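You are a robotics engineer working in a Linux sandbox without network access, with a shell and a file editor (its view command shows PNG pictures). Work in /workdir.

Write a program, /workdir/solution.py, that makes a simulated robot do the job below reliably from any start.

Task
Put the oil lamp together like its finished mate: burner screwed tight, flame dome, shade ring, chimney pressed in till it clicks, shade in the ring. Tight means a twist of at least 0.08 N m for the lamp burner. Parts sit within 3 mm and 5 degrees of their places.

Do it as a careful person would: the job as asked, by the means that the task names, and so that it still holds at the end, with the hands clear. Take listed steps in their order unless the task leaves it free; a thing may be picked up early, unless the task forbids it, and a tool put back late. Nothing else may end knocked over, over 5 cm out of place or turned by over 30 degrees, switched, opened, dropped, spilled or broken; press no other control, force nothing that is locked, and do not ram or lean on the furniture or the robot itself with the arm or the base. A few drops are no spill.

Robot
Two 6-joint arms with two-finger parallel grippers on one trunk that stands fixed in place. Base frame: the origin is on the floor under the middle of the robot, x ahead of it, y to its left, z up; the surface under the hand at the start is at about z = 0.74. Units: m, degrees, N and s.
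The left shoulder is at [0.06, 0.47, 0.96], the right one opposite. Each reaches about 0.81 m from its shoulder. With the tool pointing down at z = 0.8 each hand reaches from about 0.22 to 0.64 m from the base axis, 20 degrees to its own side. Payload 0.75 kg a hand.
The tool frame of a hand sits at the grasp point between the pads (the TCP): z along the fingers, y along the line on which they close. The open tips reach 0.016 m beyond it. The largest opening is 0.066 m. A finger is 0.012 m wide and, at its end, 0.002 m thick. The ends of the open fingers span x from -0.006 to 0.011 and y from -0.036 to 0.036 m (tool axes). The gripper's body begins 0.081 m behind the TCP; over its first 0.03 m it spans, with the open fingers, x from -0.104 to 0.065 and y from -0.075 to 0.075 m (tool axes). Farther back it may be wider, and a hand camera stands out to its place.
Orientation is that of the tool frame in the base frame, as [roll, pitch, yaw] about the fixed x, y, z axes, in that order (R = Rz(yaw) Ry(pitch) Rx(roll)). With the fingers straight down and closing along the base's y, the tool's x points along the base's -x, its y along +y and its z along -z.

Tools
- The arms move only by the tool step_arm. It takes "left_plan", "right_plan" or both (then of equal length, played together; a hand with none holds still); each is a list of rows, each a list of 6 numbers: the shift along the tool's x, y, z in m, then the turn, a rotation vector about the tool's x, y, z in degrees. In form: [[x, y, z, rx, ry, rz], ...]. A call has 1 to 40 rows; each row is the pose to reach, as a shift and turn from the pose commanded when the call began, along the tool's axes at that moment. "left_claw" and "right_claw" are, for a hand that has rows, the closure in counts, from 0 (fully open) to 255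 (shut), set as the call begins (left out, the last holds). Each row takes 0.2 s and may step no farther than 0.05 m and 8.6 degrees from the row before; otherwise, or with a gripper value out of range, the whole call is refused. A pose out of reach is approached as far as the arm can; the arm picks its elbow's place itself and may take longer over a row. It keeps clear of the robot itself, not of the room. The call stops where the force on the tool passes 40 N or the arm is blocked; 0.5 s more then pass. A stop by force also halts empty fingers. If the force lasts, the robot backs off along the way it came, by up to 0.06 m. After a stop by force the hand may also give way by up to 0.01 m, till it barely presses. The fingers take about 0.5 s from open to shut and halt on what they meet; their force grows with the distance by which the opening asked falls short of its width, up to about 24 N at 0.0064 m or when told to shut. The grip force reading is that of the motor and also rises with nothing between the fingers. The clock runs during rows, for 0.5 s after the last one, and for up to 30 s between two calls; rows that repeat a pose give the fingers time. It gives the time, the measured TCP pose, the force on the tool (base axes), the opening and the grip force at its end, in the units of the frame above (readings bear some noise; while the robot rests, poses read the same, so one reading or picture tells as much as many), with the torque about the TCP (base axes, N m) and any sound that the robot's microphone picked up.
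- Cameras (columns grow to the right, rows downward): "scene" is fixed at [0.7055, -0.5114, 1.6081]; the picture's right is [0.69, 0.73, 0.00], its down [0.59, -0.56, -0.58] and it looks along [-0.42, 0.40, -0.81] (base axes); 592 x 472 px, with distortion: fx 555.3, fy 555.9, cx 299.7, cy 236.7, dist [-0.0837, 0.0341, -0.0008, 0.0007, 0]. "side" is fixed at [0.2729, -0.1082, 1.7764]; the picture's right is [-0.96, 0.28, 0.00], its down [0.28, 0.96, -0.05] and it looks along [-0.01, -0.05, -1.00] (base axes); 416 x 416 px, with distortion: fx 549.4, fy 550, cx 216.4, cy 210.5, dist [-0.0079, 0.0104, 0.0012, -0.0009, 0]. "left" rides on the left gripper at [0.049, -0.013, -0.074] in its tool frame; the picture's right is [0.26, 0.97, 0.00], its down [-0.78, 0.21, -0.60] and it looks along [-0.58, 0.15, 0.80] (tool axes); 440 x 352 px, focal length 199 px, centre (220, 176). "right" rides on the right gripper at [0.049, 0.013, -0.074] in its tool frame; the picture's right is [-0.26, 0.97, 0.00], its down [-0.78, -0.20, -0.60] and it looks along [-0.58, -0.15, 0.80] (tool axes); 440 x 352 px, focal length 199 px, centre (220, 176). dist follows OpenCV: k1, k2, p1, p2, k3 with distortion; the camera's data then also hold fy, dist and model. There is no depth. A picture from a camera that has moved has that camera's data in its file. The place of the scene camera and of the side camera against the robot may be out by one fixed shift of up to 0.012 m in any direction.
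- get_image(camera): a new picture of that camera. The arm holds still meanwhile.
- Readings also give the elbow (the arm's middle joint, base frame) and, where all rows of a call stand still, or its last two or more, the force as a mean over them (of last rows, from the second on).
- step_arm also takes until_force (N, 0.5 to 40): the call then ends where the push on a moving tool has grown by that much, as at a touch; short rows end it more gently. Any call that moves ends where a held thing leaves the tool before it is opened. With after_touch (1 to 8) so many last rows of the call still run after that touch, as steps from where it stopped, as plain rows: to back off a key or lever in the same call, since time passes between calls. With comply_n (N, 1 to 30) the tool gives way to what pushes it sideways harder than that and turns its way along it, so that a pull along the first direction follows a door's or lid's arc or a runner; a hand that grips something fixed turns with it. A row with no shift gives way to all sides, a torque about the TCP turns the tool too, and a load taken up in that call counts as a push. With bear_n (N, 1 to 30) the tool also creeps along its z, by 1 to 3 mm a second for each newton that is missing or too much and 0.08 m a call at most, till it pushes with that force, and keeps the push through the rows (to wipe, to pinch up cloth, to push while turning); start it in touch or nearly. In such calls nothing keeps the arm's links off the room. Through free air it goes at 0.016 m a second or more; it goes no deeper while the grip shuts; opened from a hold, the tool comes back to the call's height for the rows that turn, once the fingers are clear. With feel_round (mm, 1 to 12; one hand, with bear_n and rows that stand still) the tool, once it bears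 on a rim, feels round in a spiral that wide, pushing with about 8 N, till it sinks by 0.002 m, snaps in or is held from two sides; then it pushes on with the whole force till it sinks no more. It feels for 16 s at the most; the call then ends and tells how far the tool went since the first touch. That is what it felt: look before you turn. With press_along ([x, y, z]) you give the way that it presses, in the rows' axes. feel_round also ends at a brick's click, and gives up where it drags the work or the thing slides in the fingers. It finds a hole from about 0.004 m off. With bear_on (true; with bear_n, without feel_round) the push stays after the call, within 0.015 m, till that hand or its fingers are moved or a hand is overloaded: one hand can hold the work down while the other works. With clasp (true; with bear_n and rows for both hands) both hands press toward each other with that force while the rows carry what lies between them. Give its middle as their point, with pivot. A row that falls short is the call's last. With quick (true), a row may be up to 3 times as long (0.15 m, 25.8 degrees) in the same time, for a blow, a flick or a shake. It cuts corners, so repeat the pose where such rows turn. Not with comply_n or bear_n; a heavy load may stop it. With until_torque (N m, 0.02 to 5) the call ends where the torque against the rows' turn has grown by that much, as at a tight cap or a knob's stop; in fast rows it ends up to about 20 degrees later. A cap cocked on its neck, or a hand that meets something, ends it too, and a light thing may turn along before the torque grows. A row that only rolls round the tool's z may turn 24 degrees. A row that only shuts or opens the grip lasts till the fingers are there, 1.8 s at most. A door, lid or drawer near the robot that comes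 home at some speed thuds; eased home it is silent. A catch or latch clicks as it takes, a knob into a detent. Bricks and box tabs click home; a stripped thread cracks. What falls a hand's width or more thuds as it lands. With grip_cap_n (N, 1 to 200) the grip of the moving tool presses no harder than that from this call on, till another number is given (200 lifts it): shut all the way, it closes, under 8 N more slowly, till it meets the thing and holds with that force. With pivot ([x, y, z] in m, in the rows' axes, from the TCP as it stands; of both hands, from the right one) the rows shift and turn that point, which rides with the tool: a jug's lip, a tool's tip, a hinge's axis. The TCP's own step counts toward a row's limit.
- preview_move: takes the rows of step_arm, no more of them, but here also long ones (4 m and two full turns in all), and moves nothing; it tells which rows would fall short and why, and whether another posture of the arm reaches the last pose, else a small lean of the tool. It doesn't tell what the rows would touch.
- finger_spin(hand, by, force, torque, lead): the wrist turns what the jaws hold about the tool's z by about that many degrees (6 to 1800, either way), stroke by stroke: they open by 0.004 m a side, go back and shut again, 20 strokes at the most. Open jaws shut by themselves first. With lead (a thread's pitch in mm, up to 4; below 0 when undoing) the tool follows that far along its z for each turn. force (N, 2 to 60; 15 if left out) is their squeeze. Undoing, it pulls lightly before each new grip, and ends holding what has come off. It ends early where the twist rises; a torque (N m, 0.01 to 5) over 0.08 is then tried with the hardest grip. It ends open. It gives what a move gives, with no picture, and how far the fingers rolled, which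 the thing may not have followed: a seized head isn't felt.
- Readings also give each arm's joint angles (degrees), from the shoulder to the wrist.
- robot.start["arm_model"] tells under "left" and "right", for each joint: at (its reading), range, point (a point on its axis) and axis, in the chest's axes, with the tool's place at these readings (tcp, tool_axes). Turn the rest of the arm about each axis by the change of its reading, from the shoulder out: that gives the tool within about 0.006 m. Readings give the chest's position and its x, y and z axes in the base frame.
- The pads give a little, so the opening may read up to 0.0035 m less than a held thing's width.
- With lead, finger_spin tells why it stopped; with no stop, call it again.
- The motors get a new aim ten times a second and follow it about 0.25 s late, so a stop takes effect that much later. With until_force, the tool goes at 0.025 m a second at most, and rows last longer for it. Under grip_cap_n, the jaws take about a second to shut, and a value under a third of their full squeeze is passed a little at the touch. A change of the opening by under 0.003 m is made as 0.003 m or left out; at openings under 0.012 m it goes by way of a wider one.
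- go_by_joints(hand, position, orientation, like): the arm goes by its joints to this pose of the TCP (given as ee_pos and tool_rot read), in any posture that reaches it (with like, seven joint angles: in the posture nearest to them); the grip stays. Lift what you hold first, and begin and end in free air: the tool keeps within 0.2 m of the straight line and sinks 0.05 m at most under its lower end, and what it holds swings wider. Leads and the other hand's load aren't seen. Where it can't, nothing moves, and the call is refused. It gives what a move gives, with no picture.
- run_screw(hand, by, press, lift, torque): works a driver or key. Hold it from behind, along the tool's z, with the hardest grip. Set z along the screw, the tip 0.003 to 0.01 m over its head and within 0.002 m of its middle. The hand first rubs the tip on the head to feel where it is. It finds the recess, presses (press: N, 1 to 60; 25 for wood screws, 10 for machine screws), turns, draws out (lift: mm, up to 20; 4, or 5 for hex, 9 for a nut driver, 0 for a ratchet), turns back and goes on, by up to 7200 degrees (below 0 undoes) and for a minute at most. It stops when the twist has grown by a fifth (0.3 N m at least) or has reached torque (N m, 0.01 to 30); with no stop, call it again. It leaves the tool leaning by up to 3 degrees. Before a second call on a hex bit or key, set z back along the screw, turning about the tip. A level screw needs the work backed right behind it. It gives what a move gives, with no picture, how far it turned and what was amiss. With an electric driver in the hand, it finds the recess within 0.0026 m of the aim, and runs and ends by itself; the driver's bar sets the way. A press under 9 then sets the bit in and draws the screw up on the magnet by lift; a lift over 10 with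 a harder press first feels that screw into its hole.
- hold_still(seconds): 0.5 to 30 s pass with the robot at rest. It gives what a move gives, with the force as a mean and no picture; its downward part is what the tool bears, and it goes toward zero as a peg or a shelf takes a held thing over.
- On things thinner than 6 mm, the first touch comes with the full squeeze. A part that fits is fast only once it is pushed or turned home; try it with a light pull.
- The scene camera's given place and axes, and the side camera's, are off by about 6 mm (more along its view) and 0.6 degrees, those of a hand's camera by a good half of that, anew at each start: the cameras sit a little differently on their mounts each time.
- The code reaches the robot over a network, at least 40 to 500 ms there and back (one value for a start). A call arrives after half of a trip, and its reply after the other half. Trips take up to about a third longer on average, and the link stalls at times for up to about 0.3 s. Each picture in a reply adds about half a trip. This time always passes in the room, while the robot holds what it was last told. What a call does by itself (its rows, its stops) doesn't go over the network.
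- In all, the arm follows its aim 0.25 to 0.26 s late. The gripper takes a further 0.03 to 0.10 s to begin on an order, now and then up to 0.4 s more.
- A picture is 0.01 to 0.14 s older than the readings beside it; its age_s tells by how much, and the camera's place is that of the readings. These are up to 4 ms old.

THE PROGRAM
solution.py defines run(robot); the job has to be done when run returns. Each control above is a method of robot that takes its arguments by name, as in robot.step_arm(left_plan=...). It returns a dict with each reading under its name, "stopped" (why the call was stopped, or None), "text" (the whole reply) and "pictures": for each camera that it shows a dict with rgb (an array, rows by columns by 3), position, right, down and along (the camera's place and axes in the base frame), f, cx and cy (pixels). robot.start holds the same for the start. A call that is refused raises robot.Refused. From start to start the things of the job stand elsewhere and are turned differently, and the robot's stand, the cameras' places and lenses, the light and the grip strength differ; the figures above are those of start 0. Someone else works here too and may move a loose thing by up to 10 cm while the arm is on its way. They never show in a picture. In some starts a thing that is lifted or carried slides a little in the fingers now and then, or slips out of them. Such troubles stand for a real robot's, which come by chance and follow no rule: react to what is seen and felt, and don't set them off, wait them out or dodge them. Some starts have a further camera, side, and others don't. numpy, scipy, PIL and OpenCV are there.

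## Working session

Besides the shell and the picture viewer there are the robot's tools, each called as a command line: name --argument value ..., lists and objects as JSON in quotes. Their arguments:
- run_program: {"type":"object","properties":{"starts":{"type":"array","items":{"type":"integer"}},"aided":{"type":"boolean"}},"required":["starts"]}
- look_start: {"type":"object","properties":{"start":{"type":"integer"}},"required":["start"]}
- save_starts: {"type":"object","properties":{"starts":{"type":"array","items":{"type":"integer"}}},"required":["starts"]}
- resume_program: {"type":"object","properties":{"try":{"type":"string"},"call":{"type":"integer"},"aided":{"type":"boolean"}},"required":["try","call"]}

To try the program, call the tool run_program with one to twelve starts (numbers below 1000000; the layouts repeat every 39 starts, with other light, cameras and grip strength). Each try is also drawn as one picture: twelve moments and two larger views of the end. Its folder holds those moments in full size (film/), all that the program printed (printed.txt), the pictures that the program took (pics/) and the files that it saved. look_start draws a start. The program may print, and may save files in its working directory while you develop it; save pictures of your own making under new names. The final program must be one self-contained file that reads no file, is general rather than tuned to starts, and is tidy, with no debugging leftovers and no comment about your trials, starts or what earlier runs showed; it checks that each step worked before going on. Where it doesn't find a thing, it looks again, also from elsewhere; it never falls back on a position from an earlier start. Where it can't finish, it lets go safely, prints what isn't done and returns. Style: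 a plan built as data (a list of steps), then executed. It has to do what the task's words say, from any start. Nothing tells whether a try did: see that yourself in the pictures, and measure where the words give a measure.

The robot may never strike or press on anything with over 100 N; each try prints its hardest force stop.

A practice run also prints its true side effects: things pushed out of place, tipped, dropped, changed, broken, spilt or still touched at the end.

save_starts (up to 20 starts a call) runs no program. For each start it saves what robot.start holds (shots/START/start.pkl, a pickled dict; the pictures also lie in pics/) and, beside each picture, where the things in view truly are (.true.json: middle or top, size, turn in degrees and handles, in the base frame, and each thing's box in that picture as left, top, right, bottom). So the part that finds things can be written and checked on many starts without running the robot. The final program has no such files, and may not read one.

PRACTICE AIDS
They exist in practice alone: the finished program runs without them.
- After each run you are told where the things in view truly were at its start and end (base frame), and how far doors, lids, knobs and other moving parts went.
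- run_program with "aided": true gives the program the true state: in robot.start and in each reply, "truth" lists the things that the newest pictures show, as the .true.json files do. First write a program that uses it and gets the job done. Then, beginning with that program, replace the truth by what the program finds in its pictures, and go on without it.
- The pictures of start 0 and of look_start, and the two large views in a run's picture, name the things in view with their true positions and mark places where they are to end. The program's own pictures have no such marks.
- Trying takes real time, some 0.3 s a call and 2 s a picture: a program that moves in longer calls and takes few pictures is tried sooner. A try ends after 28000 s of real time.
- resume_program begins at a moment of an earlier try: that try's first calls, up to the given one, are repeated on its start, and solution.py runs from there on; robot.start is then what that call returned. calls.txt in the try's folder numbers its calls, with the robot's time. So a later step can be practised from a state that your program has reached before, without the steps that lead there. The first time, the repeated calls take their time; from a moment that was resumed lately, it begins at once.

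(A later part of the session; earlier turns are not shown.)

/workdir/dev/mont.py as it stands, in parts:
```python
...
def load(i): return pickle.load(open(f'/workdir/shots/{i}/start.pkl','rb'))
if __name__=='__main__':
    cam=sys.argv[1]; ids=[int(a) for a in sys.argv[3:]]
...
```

View /workdir/out/m1.png

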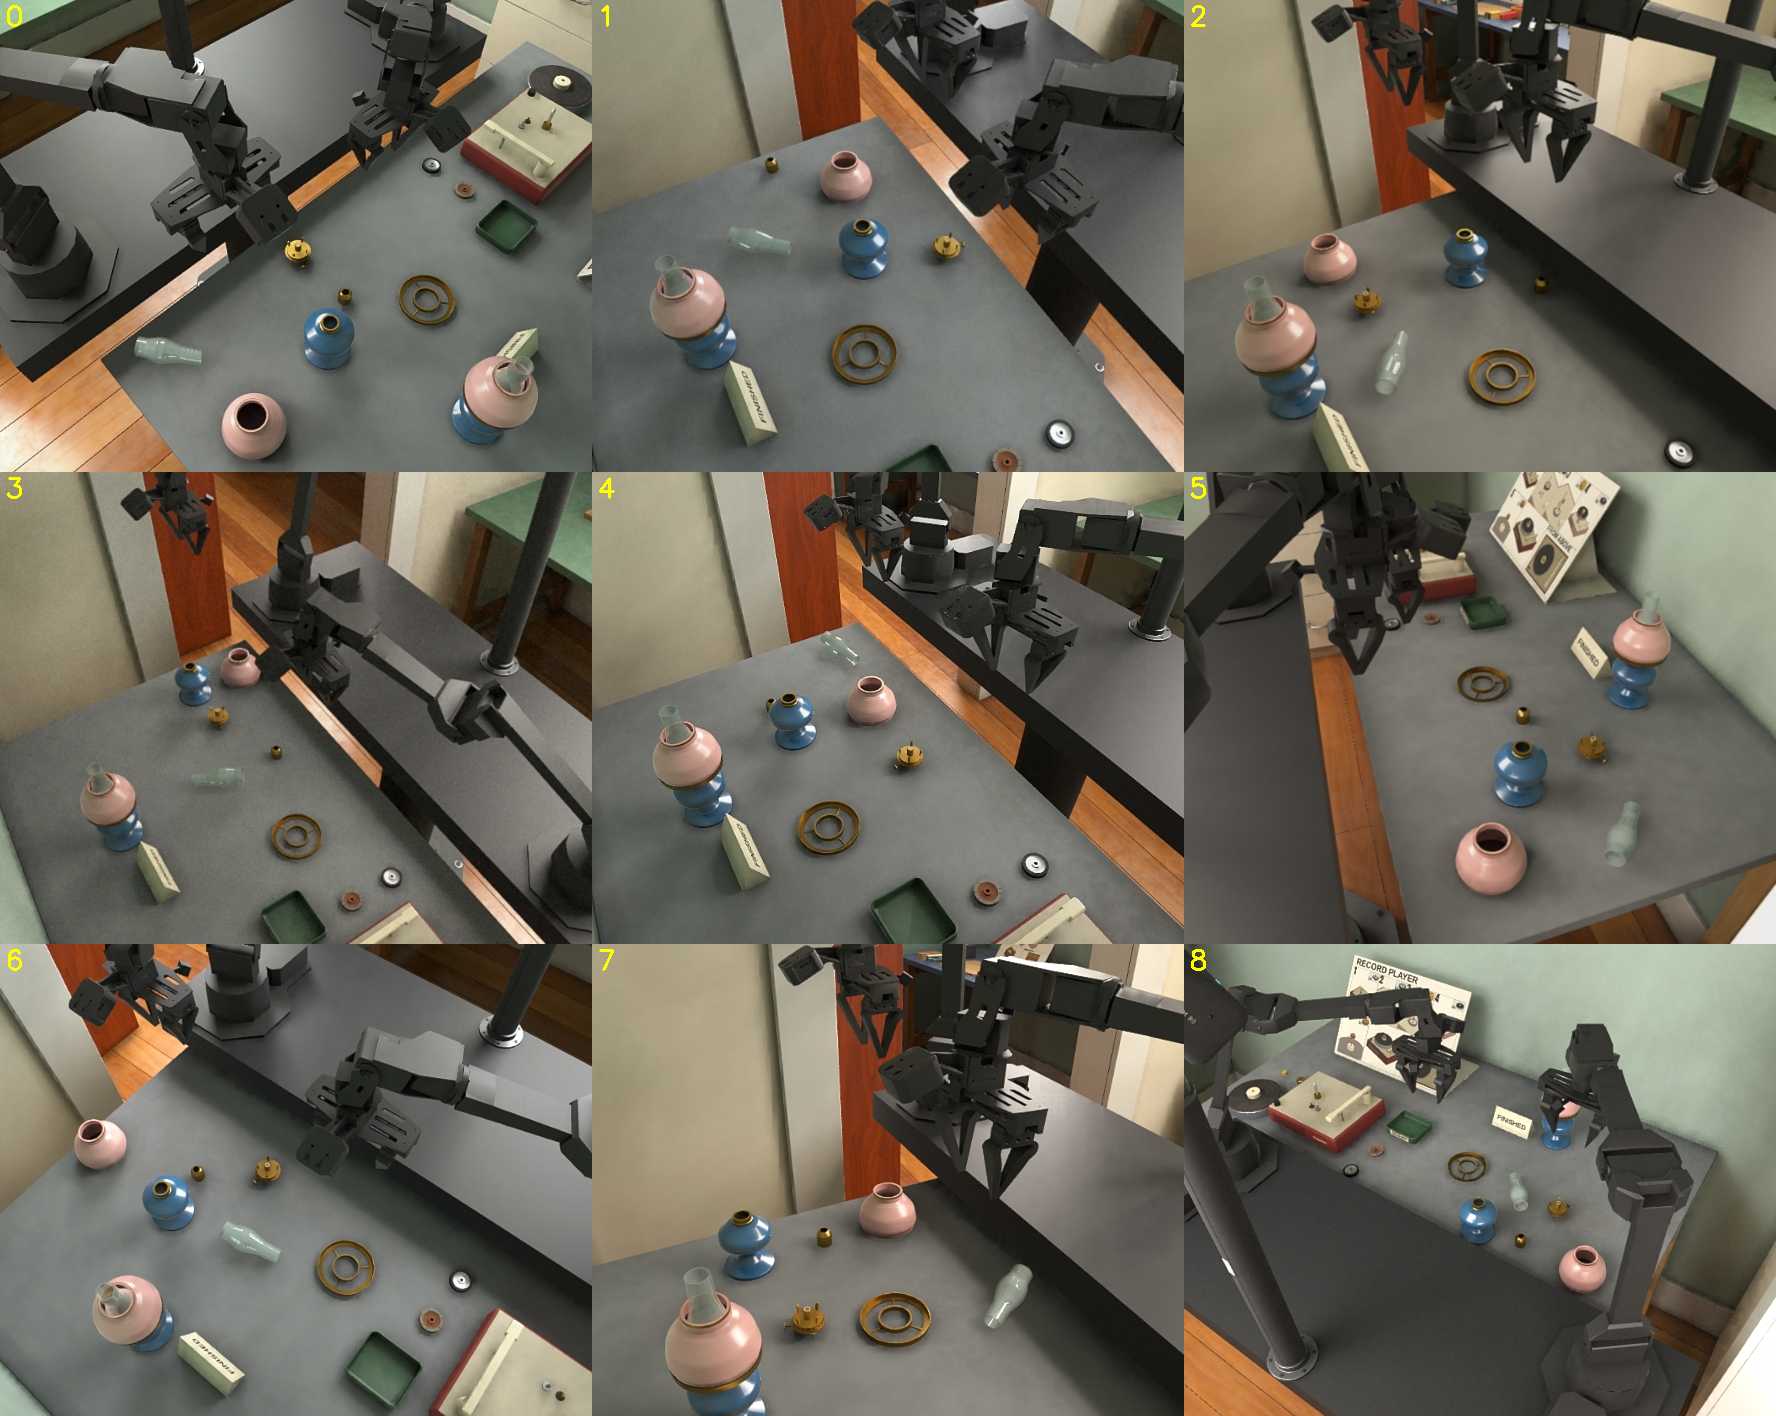

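save_starts --starts '[20,21,22,23,24,25,26,27,28,29,30,31,32,33,34,35,36,37,38,39]'

```text
shots/20: start.pkl, pics/000_scene.true.json, pics/000_right.true.json, pics/000_left.true.json, pics/000_side.true.json
shots/21: start.pkl, pics/000_scene.true.json, pics/000_right.true.json, pics/000_left.true.json, pics/000_side.true.json
shots/22: start.pkl, pics/000_scene.true.json, pics/000_right.true.json, pics/000_left.true.json, pics/000_side.true.json
shots/23: start.pkl, pics/000_scene.true.json, pics/000_right.true.json, pics/000_left.true.json, pics/000_side.true.json
shots/24: start.pkl, pics/000_scene.true.json, pics/000_right.true.json, pics/000_left.true.json, pics/000_side.true.json
shots/25: start.pkl, pics/000_scene.true.json, pics/000_right.true.json, pics/000_left.true.json, pics/000_side.true.json
shots/26: start.pkl, pics/000_scene.true.json, pics/000_right.true.json, pics/000_left.true.json, pics/000_side.true.json
shots/27: start.pkl, pics/000_scene.true.json, pics/000_right.true.json, pics/000_left.true.json, pics/000_side.true.json
shots/28: start.pkl, pics/000_scene.true.json, pics/000_right.true.json, pics/000_left.true.json, pics/000_side.true.json
shots/29: start.pkl, pics/000_scene.true.json, pics/000_right.true.json, pics/000_left.true.json, pics/000_side.true.json
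shots/30: start.pkl, pics/000_scene.true.json, pics/000_right.true.json, pics/000_left.true.json, pics/000_side.true.json
shots/31: start.pkl, pics/000_scene.true.json, pics/000_right.true.json, pics/000_left.true.json, pics/000_side.true.json
shots/32: start.pkl, pics/000_scene.true.json, pics/000_right.true.json, pics/000_left.true.json, pics/000_side.true.json
shots/33: start.pkl, pics/000_scene.true.json, pics/000_right.true.json, pics/000_left.true.json, pics/000_side.true.json
shots/34: start.pkl, pics/000_scene.true.json, pics/000_right.true.json, pics/000_left.true.json, pics/000_side.true.json
shots/35: start.pkl, pics/000_scene.true.json, pics/000_right.true.json, pics/000_left.true.json, pics/000_side.true.json
shots/36: start.pkl, pics/000_scene.true.json, pics/000_right.true.json, pics/000_left.true.json, pics/000_side.true.json
shots/37: start.pkl, pics/000_scene.true.json, pics/000_right.true.json, pics/000_left.true.json, pics/000_side.true.json
shots/38: start.pkl, pics/000_scene.true.json, pics/000_right.true.json, pics/000_left.true.json, pics/000_side.true.json
shots/39: start.pkl, pics/000_scene.true.json, pics/000_right.true.json, pics/000_left.true.json, pics/000_side.true.json
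```

View /workdir/out/m2.png

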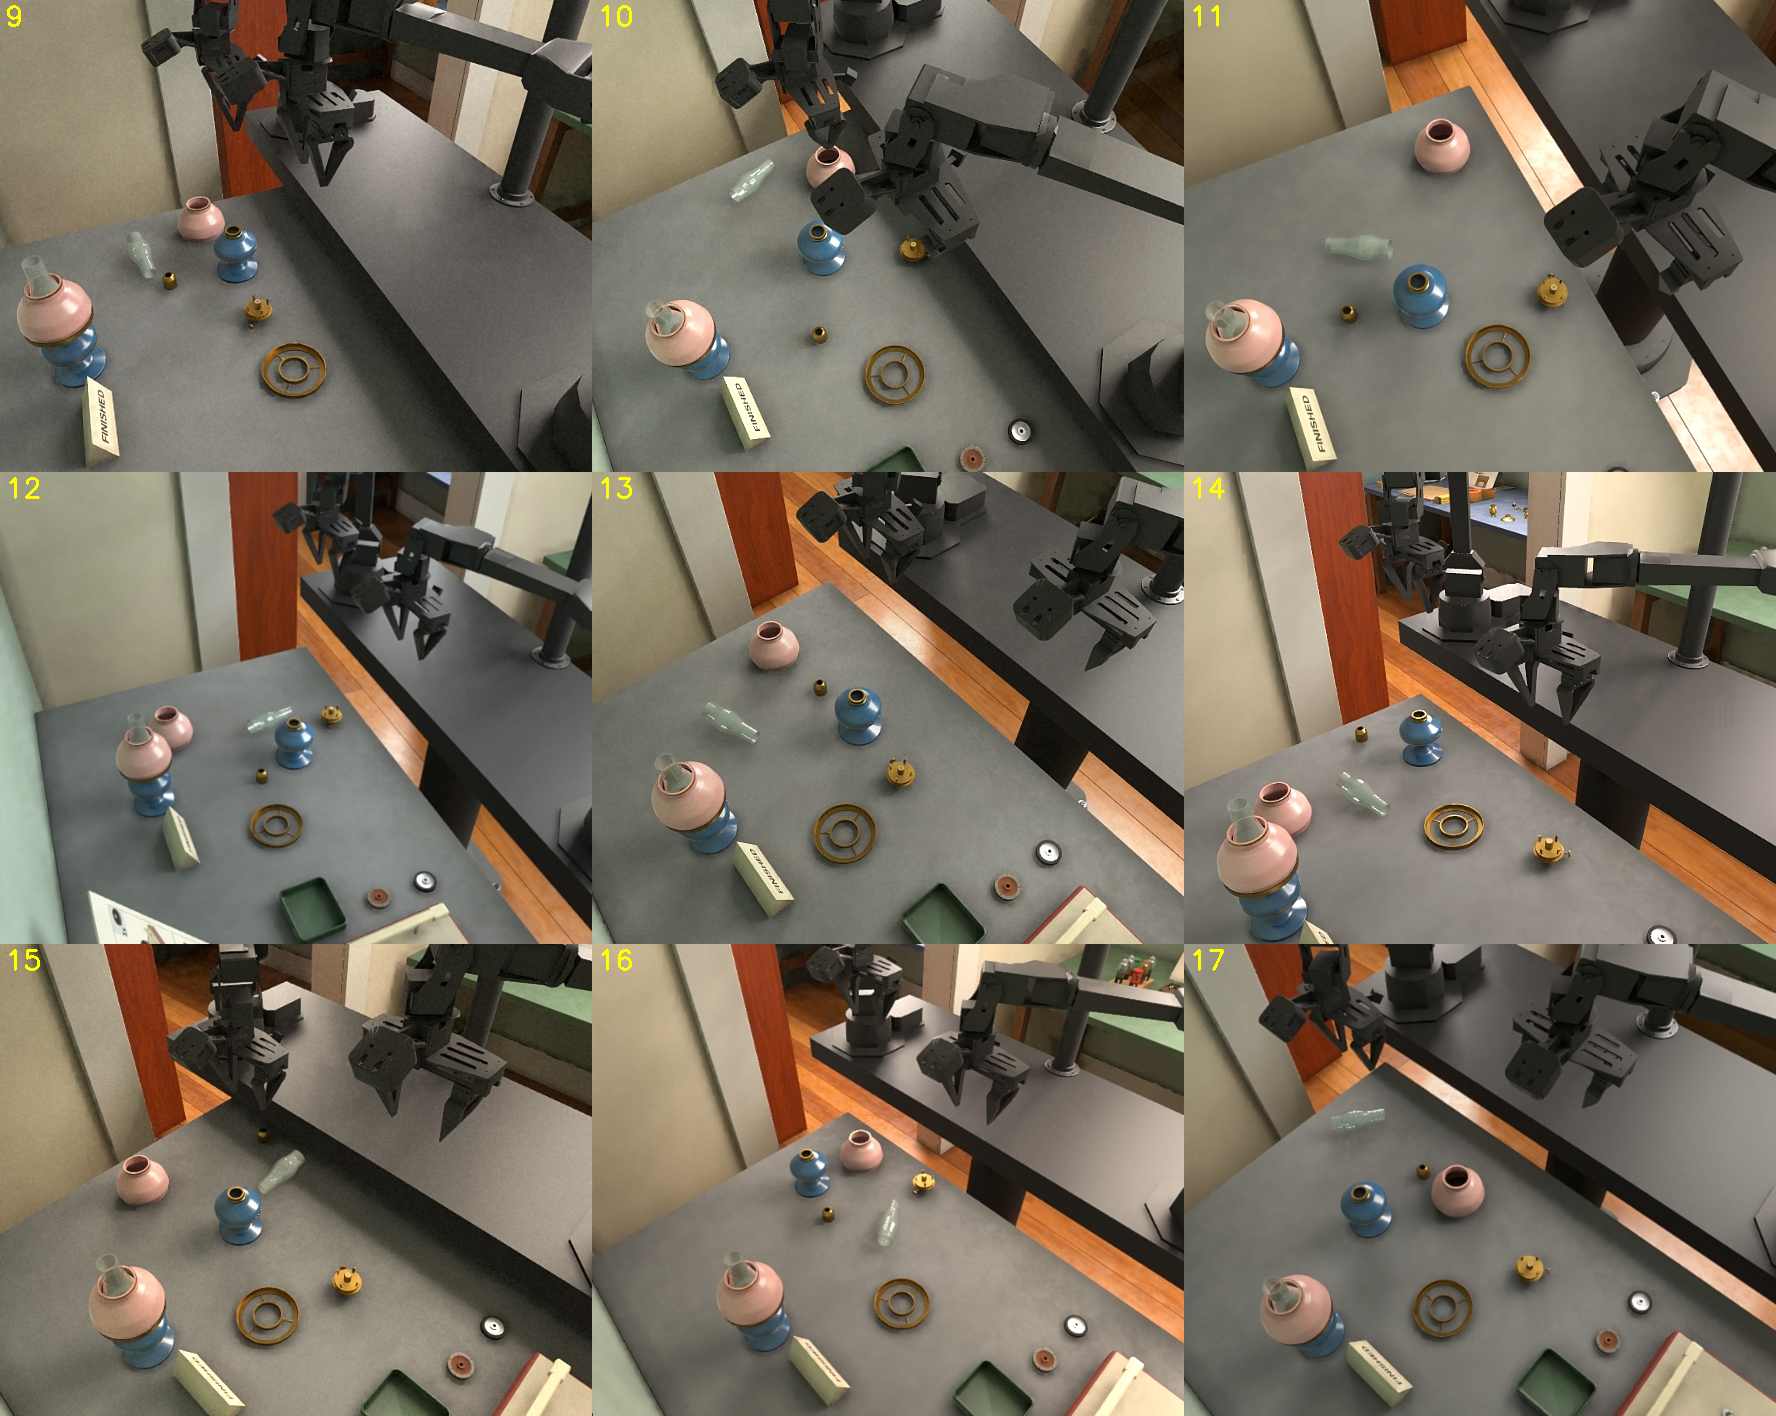

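```bash
cd /workdir; cat > dev/tr.py <<'E'
import json,glob,pickle,numpy as np
def load(i): return pickle.load(open(f'/workdir/shots/{i}/start.pkl','rb'))
def truth(i):
    th={}
    for f in glob.glob(f'/workdir/shots/{i}/pics/*.true.json'):
        for t in json.load(open(f))['things']: th[t['name']]=t
    return th
E
python3 - <<'E'
import sys; sys.path.insert(0,'dev')
from tr import *
import cv2
N=['china lamp font','lamp burner','flame dome','shade ring','lamp chimney','lamp shade','finished oil lamp']
for i in range(40):
    th=truth(i); s=load(i)
    print(i,' '.join('%s(%.2f,%.2f)'%(n.split()[-1][:4],*th[n]['centre'][:2]) if n in th else '-' for n in N), th['lamp chimney']['yaw'], th['china lamp font']['foot_top_z'][0], len(s['pictures']), np.round(s['pictures']['scene']['position'],2), round(s['pictures']['scene']['f']))
rows=[]
for n in ['lamp burner','flame dome','shade ring','lamp chimney','china lamp font']:
    r=[]
    for i in [2,7,9,14,13,15,21]:
        s=load(i)
        t=[t for t in json.load(open(f'shots/{i}/pics/000_scene.true.json'))['things'] if t['name']==n]
        if not t: r.append(np.zeros((240,240,3),np.uint8)); continue
        b=t[0]['box']; cx,cy=(b[0]+b[2])/2,(b[1]+b[3])/2; h=max(b[2]-b[0],b[3]-b[1])*0.65
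        M=np.array([[120/h,0,120-cx*120/h],[0,120/h,120-cy*120/h]])
        r.append(cv2.warpAffine(s['pictures']['scene']['rgb'][...,::-1],M,(240,240),flags=cv2.INTER_CUBIC))
    rows.append(np.hstack(r))
cv2.imwrite('out/z.png',np.vstack(rows))
E
```

```text
0 font(0.45,-0.20) burn(0.28,-0.12) dome(0.40,-0.12) ring(0.51,-0.01) chim(0.28,-0.41) shad(0.47,-0.38) lamp(0.70,-0.12) 40.0 0.74 4 [ 0.71 -0.51  1.61] 555
1 font(0.46,-0.10) burn(0.32,-0.05) dome(0.52,-0.40) ring(0.54,0.06) chim(0.61,-0.22) shad(0.41,-0.28) - 142.0 0.74 4 [0.69 0.4  1.49] 529
2 font(0.30,-0.12) burn(0.49,-0.14) dome(0.21,-0.00) ring(0.38,0.12) chim(0.51,0.01) shad(0.51,-0.27) lamp(0.65,-0.02) -127.0 0.74 4 [0.65 0.49 1.33] 477
3 font(0.40,-0.39) burn(0.40,-0.28) dome(0.34,-0.12) ring(0.41,0.08) chim(0.48,-0.13) shad(0.28,-0.39) lamp(0.70,-0.12) -30.0 0.74 4 [0.73 0.59 1.77] 588
4 font(0.55,-0.20) burn(0.41,-0.03) dome(0.56,-0.29) ring(0.59,0.02) chim(0.35,-0.39) shad(0.39,-0.19) - 176.0 0.74 4 [0.75 0.45 1.4 ] 486
5 font(0.47,-0.12) burn(0.61,-0.09) dome(0.53,0.03) ring(0.49,0.14) chim(0.58,-0.26) shad(0.38,-0.24) lamp(0.75,0.03) -42.0 0.74 4 [ 0.24 -0.63  1.42] 536
6 font(0.47,-0.29) burn(0.31,-0.20) dome(0.39,-0.30) ring(0.36,0.03) chim(0.43,-0.13) shad(0.46,-0.50) lamp(0.65,-0.17) 102.0 0.74 4 [0.63 0.14 1.61] 518
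7 font(0.56,-0.24) burn(0.52,-0.07) dome(0.43,-0.24) ring(0.40,-0.03) chim(0.24,0.01) shad(0.31,-0.25) lamp(0.65,0.03) -11.0 0.74 4 [0.65 0.48 1.32] 564
8 font(0.28,-0.07) burn(0.42,-0.20) dome(0.30,-0.17) ring(0.43,0.07) chim(0.42,-0.09) shad(0.30,-0.32) lamp(0.65,-0.07) 38.0 0.74 4 [-0.44 -0.54  1.78] 588
9 font(0.35,-0.10) burn(0.35,0.04) dome(0.48,-0.10) ring(0.34,0.16) chim(0.52,-0.19) shad(0.39,-0.25) lamp(0.65,0.03) 23.0 0.74 4 [0.5  0.58 1.35] 475
10 font(0.39,-0.04) burn(0.23,0.04) dome(0.46,0.10) ring(0.38,0.22) chim(0.43,-0.26) shad(0.29,-0.20) lamp(0.65,0.03) -78.0 0.74 4 [0.51 0.42 1.6 ] 512
11 font(0.50,-0.01) burn(0.31,0.06) dome(0.62,-0.04) ring(0.43,0.12) chim(0.56,-0.14) shad(0.36,-0.27) - -32.0 0.74 4 [0.56 0.35 1.62] 588
12 font(0.44,-0.03) burn(0.32,-0.09) dome(0.53,0.01) ring(0.55,0.13) chim(0.45,-0.14) shad(0.67,-0.19) - -164.0 0.74 4 [0.81 0.79 1.63] 588
13 font(0.44,-0.18) burn(0.45,-0.06) dome(0.45,-0.29) ring(0.58,-0.03) chim(0.62,-0.32) shad(0.46,-0.43) lamp(0.75,-0.17) -176.0 0.74 4 [0.74 0.27 1.52] 512
14 font(0.38,-0.20) burn(0.37,0.15) dome(0.45,-0.33) ring(0.45,-0.00) chim(0.53,-0.15) shad(0.67,-0.20) lamp(0.75,-0.02) 104.0 0.74 4 [0.81 0.53 1.4 ] 538
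15 font(0.40,-0.09) burn(0.36,0.13) dome(0.20,-0.23) ring(0.49,0.08) chim(0.26,-0.12) shad(0.47,-0.30) lamp(0.65,-0.02) -74.0 0.74 4 [0.72 0.38 1.45] 491
16 font(0.48,-0.20) burn(0.31,-0.01) dome(0.51,-0.09) ring(0.54,0.16) chim(0.44,0.01) shad(0.34,-0.18) - -144.0 0.74 4 [0.82 0.43 1.47] 445
17 font(0.50,-0.17) burn(0.38,0.13) dome(0.36,-0.16) ring(0.53,0.06) chim(0.36,-0.35) shad(0.35,-0.08) lamp(0.70,-0.07) 120.0 0.74 4 [0.68 0.28 1.57] 503
18 font(0.41,-0.12) burn(0.27,-0.24) dome(0.41,-0.48) ring(0.38,0.05) chim(0.48,-0.42) shad(0.47,-0.27) lamp(0.65,-0.12) -62.0 0.74 4 [ 0.72 -0.58  1.5 ] 469
19 font(0.42,0.06) burn(0.46,-0.10) dome(0.58,-0.02) ring(0.57,0.09) chim(0.58,-0.15) shad(0.57,-0.34) - 55.0 0.74 4 [0.86 0.2  1.55] 498
20 font(0.42,-0.06) burn(0.31,-0.16) dome(0.36,0.09) ring(0.49,0.12) chim(0.45,-0.21) shad(0.29,-0.32) lamp(0.65,-0.02) -125.0 0.74 4 [ 0.11 -0.81  1.36] 550
21 font(0.46,-0.15) burn(0.44,0.08) dome(0.58,-0.14) ring(0.52,0.20) chim(0.32,0.09) shad(0.31,-0.06) lamp(0.70,0.03) 99.0 0.74 4 [0.44 1.01 1.52] 588
22 font(0.43,-0.06) burn(0.31,-0.15) dome(0.32,-0.03) ring(0.31,0.10) chim(0.39,-0.23) shad(0.28,-0.33) lamp(0.65,-0.07) -96.0 0.74 4 [0.63 0.46 1.33] 548
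23 font(0.37,0.05) burn(0.60,-0.19) dome(0.37,-0.27) ring(0.52,0.03) chim(0.52,-0.28) shad(0.45,-0.14) - -76.0 0.74 4 [ 0.66 -0.49  1.59] 458
24 font(0.36,-0.15) burn(0.38,0.10) dome(0.63,-0.31) ring(0.56,0.04) chim(0.54,-0.11) shad(0.45,-0.34) - -19.0 0.74 4 [0.74 0.32 1.52] 457
25 font(0.46,-0.07) burn(0.34,0.05) dome(0.41,-0.28) ring(0.55,0.05) chim(0.27,-0.09) shad(0.32,-0.35) lamp(0.70,-0.07) 110.0 0.74 4 [ 0.18 -0.77  1.48] 560
26 font(0.30,-0.06) burn(0.54,-0.17) dome(0.43,-0.03) ring(0.54,0.04) chim(0.30,-0.40) shad(0.42,-0.22) lamp(0.70,-0.07) -124.0 0.74 4 [0.76 0.78 1.58] 588
27 font(0.41,-0.13) burn(0.55,0.00) dome(0.60,-0.08) ring(0.52,0.12) chim(0.40,-0.02) shad(0.39,-0.25) lamp(0.75,-0.02) 22.0 0.74 4 [ 0.71 -0.46  1.57] 588
28 font(0.46,-0.18) burn(0.26,-0.14) dome(0.48,-0.29) ring(0.39,0.03) chim(0.26,-0.23) shad(0.38,-0.37) lamp(0.70,-0.17) -19.0 0.74 4 [ 0.72 -0.35  1.58] 536
29 font(0.56,-0.28) burn(0.41,-0.15) dome(0.33,-0.47) ring(0.56,-0.03) chim(0.47,-0.45) shad(0.40,-0.29) - -88.0 0.74 4 [0.52 0.48 1.36] 495
30 font(0.45,-0.17) burn(0.29,0.12) dome(0.27,0.02) ring(0.42,-0.01) chim(0.30,-0.08) shad(0.33,-0.32) lamp(0.65,-0.02) -159.0 0.74 4 [-0.26 -0.48  1.39] 588
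31 font(0.53,-0.07) burn(0.40,-0.16) dome(0.47,-0.22) ring(0.45,0.13) chim(0.39,-0.01) shad(0.67,-0.33) - 177.0 0.74 4 [ 0.21 -0.72  1.38] 545
32 font(0.59,0.04) burn(0.52,0.22) dome(0.51,-0.08) ring(0.43,0.07) chim(0.65,-0.25) shad(0.48,-0.22) - -57.0 0.74 4 [ 0.78 -0.43  1.53] 465
33 font(0.54,-0.16) burn(0.42,-0.07) dome(0.43,0.03) ring(0.53,0.08) chim(0.65,-0.02) shad(0.61,-0.31) - -36.0 0.74 4 [0.58 0.51 1.38] 491
34 font(0.42,-0.15) burn(0.58,-0.22) dome(0.32,-0.12) ring(0.51,0.06) chim(0.31,-0.31) shad(0.53,-0.35) lamp(0.70,-0.07) -132.0 0.74 4 [0.63 0.46 1.43] 488
35 font(0.32,0.05) burn(0.39,-0.31) dome(0.26,-0.24) ring(0.47,-0.09) chim(0.50,-0.24) shad(0.37,-0.45) lamp(0.65,-0.17) 24.0 0.74 4 [-0.47 -0.6   1.77] 588
36 font(0.33,-0.18) burn(0.27,-0.04) dome(0.46,-0.21) ring(0.55,0.11) chim(0.52,-0.07) shad(0.38,-0.35) lamp(0.70,-0.07) -100.0 0.74 4 [0.74 0.27 1.62] 437
37 font(0.47,-0.15) burn(0.31,-0.19) dome(0.24,-0.23) ring(0.40,0.04) chim(0.61,-0.36) shad(0.45,-0.33) lamp(0.70,-0.12) -134.0 0.74 4 [-0.1  -0.39  1.54] 563
38 font(0.45,-0.19) burn(0.36,-0.04) dome(0.45,-0.08) ring(0.40,0.09) chim(0.30,-0.21) shad(0.28,-0.38) lamp(0.70,-0.12) 155.0 0.74 4 [0.76 0.23 1.52] 533
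39 font(0.45,-0.20) burn(0.28,-0.12) dome(0.40,-0.12) ring(0.51,-0.01) chim(0.28,-0.41) shad(0.47,-0.38) lamp(0.70,-0.12) 40.0 0.74 4 [ 0.05 -1.16  1.58] 588
```

View /workdir/out/z.png

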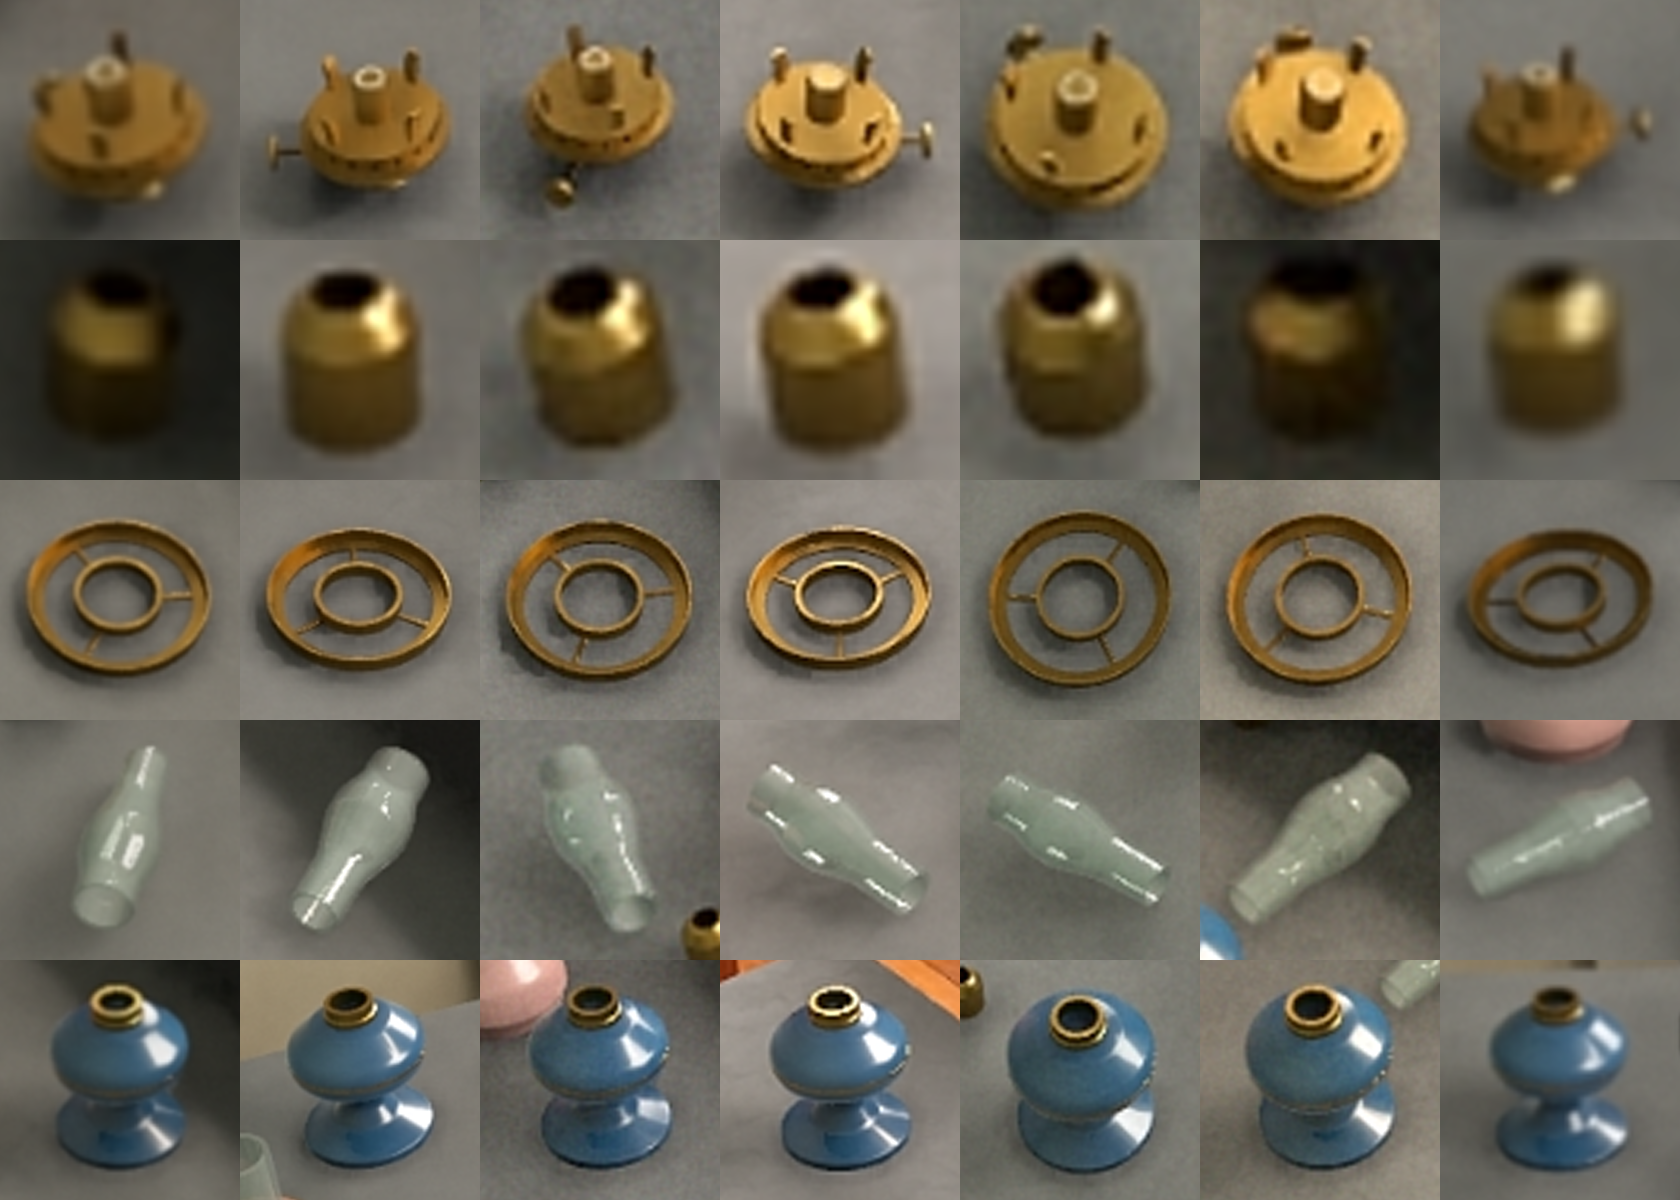

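```bash
cd /workdir; cat > dev/base0.py <<'E'
import numpy as np, pickle, time
from scipy.spatial.transform import Rotation as Rot
def Rm(rpy): return Rot.from_euler('xyz',rpy,degrees=True).as_matrix()
def rpy(R): return Rot.from_matrix(R).as_euler('xyz',degrees=True)
def unit(v): v=np.asarray(v,float); return v/np.linalg.norm(v)
def tool(az,el=90,roll=0):
    """fingers point towards azimuth az, el degrees below level; camera on top/outside"""
    a,e=np.radians([az,el])
    z=np.array([np.cos(a)*np.cos(e),np.sin(a)*np.cos(e),-np.sin(e)])
    y=np.array([-np.sin(a),np.cos(a),0])
    return np.column_stack([np.cross(y,z),y,z])@Rot.from_euler('z',roll,degrees=True).as_matrix()
class B:
    def __init__(s,robot):
        s.robot=robot; s.r=dict(robot.start); s.log=[('start',{},robot.start)]
    def call(s,name,**k):
        t=time.time()
        r=getattr(s.robot,name)(**k); s.log.append((name,k,r))
        if name!='preview_move': s.r.update(r)
        s.dt=time.time()-t
        return r
    def pose(s,h): return np.array(s.r[h+'_ee_pos']),Rm(s.r[h+'_tool_rot'])
    def rows(s,h,p,R,step=0.04,turn=7.0):
        p0,R0=s.pose(h); d=R0.T@(np.asarray(p)-p0); w=Rot.from_matrix(R0.T@R).as_rotvec(degrees=True)
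        n=int(min(40,max(1,np.ceil(np.linalg.norm(d)/step),np.ceil(np.linalg.norm(w)/turn))))
        return [list(map(float,np.r_[d,w]*(i+1)/n)) for i in range(n)]
    def move(s,h,p,R,step=0.04,**k):
        r=s.call('step_arm',**{h+'_plan':s.rows(h,p,R,step)},**k)
        p1,R1=s.pose(h)
        print('move',h,np.round(p,3),'err',np.round((p1-p)*1e3,1),np.round(Rot.from_matrix(R1@R.T).as_rotvec(degrees=True),1),r['stopped'],'F',r[h+'_wrist_force'],'J',r[h+'_joint angles'],list(r.get('pictures',{})),round(s.dt,1))
        return r
    def save(s): pickle.dump(s.log,open('log.pkl','wb'))
E
cp dev/base0.py solution.py; cat >> solution.py <<'E'
def run(robot):
    b=B(robot)
    T={t['name']:t for t in robot.start['truth']} if isinstance(robot.start['truth'],list) else robot.start['truth']
    print(type(robot.start['truth']), [a for a in dir(robot) if not a.startswith('_')])
    try:
        r=b.move('left',[0.33,0.2,1.05],tool(-30))
        print(r['text']); print(r.keys())
        r=b.call('get_image',camera='right'); print(r['text'],r.keys(),b.dt)
        print(b.call('preview_move',right_plan=[[0,0,0.1,0,0,0],[-0.6,0,0.1,0,0,0]]))
        sh=np.array([0.06,-0.47])
        for n,hs in [('lamp burner',[(90,0.09),(90,0.05),(50,0.07)]),('flame dome',[(90,0.06)]),('shade ring',[(90,0.06)]),('china lamp font',[(90,0.09),(45,0.09)]),('lamp shade',[(90,0.09)]),('lamp chimney',[(90,0.08)])]:
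            c=np.array(T[n]['centre']); az=np.degrees(np.arctan2(*(c[:2]-sh)[::-1]))
            for el,d in hs:
                R=tool(az,el); p=c-R[:,2]*d
                b.move('right',[p[0],p[1],0.92],R)
                b.move('right',p,R)
                b.call('get_image',camera='right')
                b.move('right',[p[0],p[1],0.92],R)
    finally: b.save()
E
```

```text
(no output)
```

run_program --starts '[0]' --aided true

```text
start 0: the program ran to its end; ended at 45 s after 39 calls; force stops 0; side effects: none; picture: runs/003_start0/film.png
truly, at the start (base frame, m): china lamp font middle [0.447, -0.204, 0.788], turned -74.0 degrees; flame dome middle [0.402, -0.116, 0.753], turned 82.0 degrees; shade ring middle [0.505, -0.012, 0.744], turned -53.0 degrees; lamp shade middle [0.465, -0.384, 0.774], turned -4.0 degrees; lamp burner middle [0.283, -0.115, 0.76], turned -24.0 degrees; lamp chimney middle [0.278, -0.407, 0.76], turned 40.0 degrees; cracked idler wheel middle [0.398, 0.245, 0.745], turned -90.0 degrees; new idler wheel middle [0.308, 0.25, 0.745], turned -90.0 degrees; green scrap tray middle [0.513, 0.225, 0.751], turned -90.0 degrees; finished oil lamp middle [0.698, -0.12, 0.851], turned -120.0 degrees; tent card middle [0.678, 0.0, 0.765], turned -90.0 degrees
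truly, at the end (base frame, m): china lamp font middle [0.447, -0.204, 0.788], turned -74.0 degrees; flame dome middle [0.402, -0.116, 0.753], turned 82.0 degrees; shade ring middle [0.505, -0.012, 0.744], turned -53.0 degrees; lamp shade middle [0.465, -0.384, 0.774], turned -4.0 degrees; lamp burner middle [0.283, -0.115, 0.76], turned -24.0 degrees; lamp chimney middle [0.278, -0.407, 0.76], turned 40.0 degrees; new idler wheel middle [0.308, 0.25, 0.745], turned -90.0 degrees; cracked idler wheel middle [0.398, 0.245, 0.745], turned -90.0 degrees; green scrap tray middle [0.513, 0.225, 0.751], turned -90.0 degrees; portable record player middle [0.428, 0.44, 0.796], turned -90.0 degrees
e right [ 0.402 -0.116  0.813] err [4.6 1.1 4.8] [ 0.2 -0.4 -0.4] None F [1.0, 0.3, 3.4] J [45.7, 37.8, 0.0, 80.6, -0.1, 61.3, 0.1] [] 0.9
move right [ 0.402 -0.116  0.92 ] err [ -2.8  -3.2 -18.3] [-1.3  1.1  0. ] None F [1.0, 1.7, -5.5] J [46.0, 31.2, 0.0, 75.2, -0.1, 75.4, 0.0] [] 1.0
move right [ 0.505 -0.012  0.92 ] err [-39.5 -37.8  11. ] [ 0.6 -0.7  0.2] None F [-2.4, -2.9, 1.7] J [46.1, 60.5, 0.0, 15.0, -0.1, 103.7, 0.0] [] 1.4
move right [ 0.505 -0.012  0.804] err [-37.8 -36.3 114.2] [ 0.2 -0.4  0.2] None F [-3.3, -3.9, 1.1] J [46.0, 62.3, 0.0, 14.0, -0.1, 103.3, 0.0] [] 0.7
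move right [ 0.505 -0.012  0.92 ] err [-37.7 -36.2  -1.8] [ 0.3 -0.4  0.2] None F [-4.8, -3.2, 1.7] J [46.0, 62.3, 0.0, 13.9, -0.1, 103.3, 0.0] [] 0.7
move right [ 0.447 -0.204  0.92 ] err [  4.7   1.8 -12.3] [-0.3  1.  -0. ] None F [10.7, 8.2, -0.4] J [34.2, 27.6, 0.0, 80.0, 0.3, 73.4, -0.4] [] 1.3
move right [ 0.447 -0.204  0.878] err [ 0.7 -0.5  6.2] [ 0.5 -0.4 -0.1] None F [6.2, 4.3, 0.3] J [34.3, 27.4, 0.0, 85.1, 0.2, 66.9, -0.2] [] 1.0
move right [ 0.447 -0.204  0.92 ] err [ -4.3  -1.9 -10.3] [-0.4  0.6 -0.2] None F [2.2, 0.9, -5.2] J [34.6, 25.5, 0.0, 83.0, 0.0, 72.2, 0.2] [] 0.7
move right [ 0.395 -0.24   0.92 ] err [-0.3  3.5  7.7] [ 0.2 -0.1  0.4] None F [6.4, 5.0, -2.5] J [34.9, -4.1, 0.0, 134.6, 1.1, 4.3, -1.2] [] 1.5
move right [ 0.395 -0.24   0.852] err [1.1 2.9 8.7] [ 0.6 -1.3 -0.3] None F [0.8, 0.1, 4.6] J [35.2, 7.8, 0.0, 139.0, 3.9, -13.2, -3.4] [] 0.9
move right [ 0.395 -0.24   0.92 ] err [ -4.9  -2.  -13.4] [-0.7  0.9  0.3] None F [1.1, 0.6, -7.4] J [34.7, -1.9, 0.0, 136.7, -0.1, 1.4, -0.1] [] 0.9
move right [ 0.465 -0.384  0.92 ] err [1.8 2.2 8.7] [ 0.9 -0.6  0. ] None F [-8.1, -1.3, -0.3] J [11.9, 14.6, 0.0, 96.2, 0.8, 68.4, -0.5] [] 1.5
move right [ 0.465 -0.384  0.864] err [6.8 0.4 2. ] [ 0.5 -0.2  0. ] None F [-0.4, 0.0, 4.3] J [11.7, 20.8, 0.0, 100.0, 0.5, 58.9, -0.6] [] 0.8
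move right [ 0.465 -0.384  0.92 ] err [ -4.4  -4.  -14. ] [-0.6  1.7 -0.3] None F [1.4, 0.1, -5.2] J [11.7, 16.6, 0.0, 98.1, -0.2, 67.3, -0.1] [] 0.9
move right [ 0.278 -0.407  0.92 ] err [4.9 1.8 5.4] [ 0.1 -1.4 -0. ] None F [6.3, 0.6, -0.5] J [16.5, -18.5, 0.0, 136.0, -0.3, 61.2, 0.5] [] 1.2
move right [ 0.278 -0.407  0.84 ] err [-2.   1.1  5.9] [ 0.1 -0.4  0.1] None F [1.1, 0.7, 3.8] J [16.5, -7.5, 0.0, 144.6, 0.0, 42.6, 0.2] [] 0.9
move right [ 0.278 -0.407  0.92 ] err [-4.1 -0.8 -8.8] [-0.2  0.8  0.2] None F [1.2, 1.4, -6.3] J [16.1, -17.3, 0.0, 138.0, 0.1, 60.1, -0.2] [] 0.9
```

```bash
cd /workdir; ls runs/003_start0 runs/003_start0/pics runs/003_start0/film; head -c 4500 runs/003_start0/printed.txt; cat runs/003_start0/calls.txt | head -8
cat > dev/grid.py <<'E'
import sys,cv2,numpy as np
def grid(ims,n,path,scale=1):
    ims=[cv2.resize(i,None,fx=scale,fy=scale,interpolation=cv2.INTER_CUBIC if scale>1 else cv2.INTER_AREA) if scale!=1 else i for i in ims]
    h=max(i.shape[0] for i in ims); w=max(i.shape[1] for i in ims)
    out=np.zeros((h*((len(ims)+n-1)//n),w*n,3),np.uint8)
    for k,im in enumerate(ims): out[(k//n)*h:(k//n)*h+im.shape[0],(k%n)*w:(k%n)*w+im.shape[1]]=im
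    cv2.imwrite(path,out)
if __name__=='__main__':
    ims=[]
    for f in sys.argv[4:]:
        im=cv2.imread(f); cv2.putText(im,f.split('/')[-1][:-4],(3,14),0,0.5,(0,255,255),1); ims.append(im)
    grid(ims,int(sys.argv[2]),sys.argv[1],float(sys.argv[3]))
E
python3 dev/grid.py out/g.png 3 1.3 $(ls runs/003_start0/pics/*right.png | tail -9)
```

```text
runs/003_start0:
calls.txt
film
film.png
log.pkl
pics
printed.txt
solution.py

runs/003_start0/film:
00_0s.png
01_5s.png
02_10s.png
03_10s.png
04_16s.png
05_22s.png
06_28s.png
07_34s.png
08_39s.png
09_39s.png
10_45s.png
11_45s.png

runs/003_start0/pics:
000_left.json
000_left.png
000_right.json
000_right.png
000_scene.json
000_scene.png
000_side.json
000_side.png
002_right.json
002_right.png
007_right.json
007_right.png
012_right.json
012_right.png
016_right.json
016_right.png
021_right.json
021_right.png
026_right.json
026_right.png
031_right.json
031_right.png
036_right.json
036_right.png
041_right.json
041_right.png
045_right.json
045_right.png
<class 'list'> ['Refused', 'start']
move left [0.33 0.2  1.05] err [-0.5 -0.8 -3.8] [-0.1  0.2  0.1] None F [7.3, -8.6, 2.6] J [45.0, 4.4, 0.0, 87.2, 0.3, 88.5, 15.0] [] 1.3
time: 1.9
left_ee_pos: [0.3295, 0.1992, 1.0462]
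left_tool_rot: [-179.8, -0.1, 150.1]
left_wrist_force: [7.3, -8.6, 2.6]
left_ft_torque: [0.04, 0.1, 0.03]
left_finger_gap: 0.066
left_finger_force: 0.0
left_joint angles: [45.0, 4.4, 0.0, 87.2, 0.3, 88.5, 15.0]
left_elbow: [0.118, 0.412, 1.2541]
right_ee_pos: [0.3419, -0.2977, 1.0631]
right_tool_rot: [-179.7, -0.7, -179.9]
right_wrist_force: [0.1, 0.4, 0.7]
right_ft_torque: [-0.08, 0.0, 0.02]
right_finger_gap: 0.066
right_finger_force: 0.1
right_joint angles: [31.4, -5.0, 0.0, 95.3, 0.1, 90.5, 31.2]
right_elbow: [0.0879, -0.4529, 1.2641]
left joints allow a turn about the tool's z of: [190.0, -160.0]
chest position: [0.0001, -0.0001, 0.9601]
chest axes: [[1.0, 0.0, 0.0], [0.0, 1.0, 0.0], [0.0, 0.0, 1.0]]
dict_keys(['stopped', 'text', 'time', 'left_ee_pos', 'left_tool_rot', 'left_wrist_force', 'left_ft_torque', 'left_finger_gap', 'left_finger_force', 'left_joint angles', 'left_elbow', 'right_ee_pos', 'right_tool_rot', 'right_wrist_force', 'right_ft_torque', 'right_finger_gap', 'right_finger_force', 'right_joint angles', 'right_elbow', "left joints allow a turn about the tool's z of", 'chest position', 'chest axes', 'truth', 'pictures'])
taken dict_keys(['stopped', 'text', 'taken', 'truth', 'pictures']) 0.45965051651000977
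{'stopped': None, 'text': 'right hand would fall short: row 2 (row 2: the arm is stretched; short by 0.341 m and 0.0 degrees; no clear posture reaches the last pose from here)', 'right hand would fall short': 'row 2 (row 2: the arm is stretched; short by 0.341 m and 0.0 degrees; no clear posture reaches the last pose from here)', 'truth': [{'name': 'china lamp font', 'centre': [0.447, -0.204, 0.788], 'size': [0.082, 0.082, 0.096], 'yaw': -74.0, 'tilt': 0, 'foot_top_z': [0.74, 0.836]}, {'name': 'flame dome', 'centre': [0.402, -0.116, 0.753], 'size': [0.025, 0.025, 0.027], 'yaw': 82.0, 'tilt': 0, 'foot_top_z': [0.74, 0.767]}, {'name': 'shade ring', 'centre': [0.505, -0.012, 0.744], 'size': [0.101, 0.101, 0.009], 'yaw': -53.0, 'tilt': 0, 'foot_top_z': [0.74, 0.749]}, {'name': 'lamp shade', 'centre': [0.465, -0.384, 0.774], 'size': [0.098, 0.098, 0.069], 'yaw': -4.0, 'tilt': 0, 'foot_top_z': [0.74, 0.809]}, {'name': 'lamp burner', 'centre': [0.283, -0.115, 0.76], 'size': [0.058, 0.048, 0.04], 'yaw': -24.0, 'tilt': 0, 'foot_top_z': [0.74, 0.78]}, {'name': 'lamp chimney', 'centre': [0.278, -0.407, 0.76], 'size': [0.043, 0.043, 0.108], 'yaw': 40.0, 'tilt': 97, 'foot_top_z': [0.732, 0.788]}, {'name': 'new idler wheel', 'centre': [0.308, 0.25, 0.745], 'size': [0.04, 0.04, 0.01], 'yaw': -90.0, 'tilt': 0, 'foot_top_z': [0.74, 0.75]}, {'name': 'cracked idler wheel', 'centre': [0.398, 0.245, 0.745], 'size': [0.04, 0.04, 0.01], 'yaw': -90.0, 'tilt': 0, 'foot_top_z': [0.74, 0.75]}, {'name': 'green scrap tray', 'centre': [0.513, 0.225, 0.751], 'size': [0.1, 0.085, 0.022], 'yaw': -90.0, 'tilt': 0, 'foot_top_z': [0.74, 0.762]}, {'name': 'portable record player', 'centre': [0.428, 0.44, 0.796], 'size': [0.25, 0.2, 0.112], 'yaw': -90.0, 'tilt': 0, 'foot_top_z': [0.74, 0.851]}], 'pictures':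 {}}
move right [ 0.283 -0.115  0.92 ] err [ 0.  -5.4 -0.6] [-0.6 -0.3 -0.4] None F [-4.2, -8.1, 0.1] J [57.8, 15.7, 0.0, 96.6, -0.7, 68.1, 0.5] [] 1.6
move right [ 0.283 -0.115  0.85 ] err [5.6 5.  4.9] [ 0.3 -0.6  0.2] None F [-0.3, 1.0, 3.8] J [57.7, 22.6, 0.0, 99.5, -0.4, 57.3, -0.2] [] 1.1
move right [ 0.283 -0.115  0.92 ] err [ -1.7  -3.2 -16.2] [-1.2  1.   0. ] None F [0.5, 0.8, -6.6] J [57.8, 17.8, 0.0, 96.7, 0.2, 67.3, -0.3] [] 0.8
move right [ 0.283 -0.115  0.92 ] err [-0.5  0.4  0.9] [-0.3  0.3 -0.1] None F [2.5, 3.2, -4.3] J [57.9, 16.4, 0.0, 95.2, 0.1, 68.9, 0.0] [] 0.8
move right [ 0.283 -0.115  0.81 ] err [ 2.5  5.9 13.5] [ 1.6 -1.   0. ] None F [0.2, 0.7, 3.3] J [58.0, 25.2, 0.0, 102.5, 0.0, 50.5, 0.0] [] 0.9
move right [ 0.283 -0.115  0.92 ] err [ -3.8  -3.1 -12. ] [-1.2  1.   0.1] None F [0.7, 0.7, -5.2] J [58.0, 17.2, 0.0, 96.6, 0.2, 67.7, -0.1] [] 0.9
move right [ 0.259 -0.153  0.92 ] err [3.1 3.  5.5] [ 0.1 -0.4 -0.2] None F [5.3, 6.4, -2.2] J [57.9, -8.4, 0.0, 137.1, -2.2, 11.1, 2.1] [] 1.2
move right [ 0.259 -0.153  0.814] err [2.1 2.5 6.5] [ 1.3 -0.7 -0.1] None F [0.7, 1.0, 4.4] J [57.8, 11.6, 0.0, 143.4, -0.2, -16.5, 0.3] [] 0.8
move right [ 0.259 -0.153  0.92 ] err [ -6.3  -1.7 -11.1] [-1.3  1 1.9 s step_arm
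2 2.1 s get_image
3 2.5 s preview_move
4 5.0 s step_arm
5 6.4 s step_arm
6 6.6 s get_image
7 7.9 s step_arm
8 9.1 s step_arm
```

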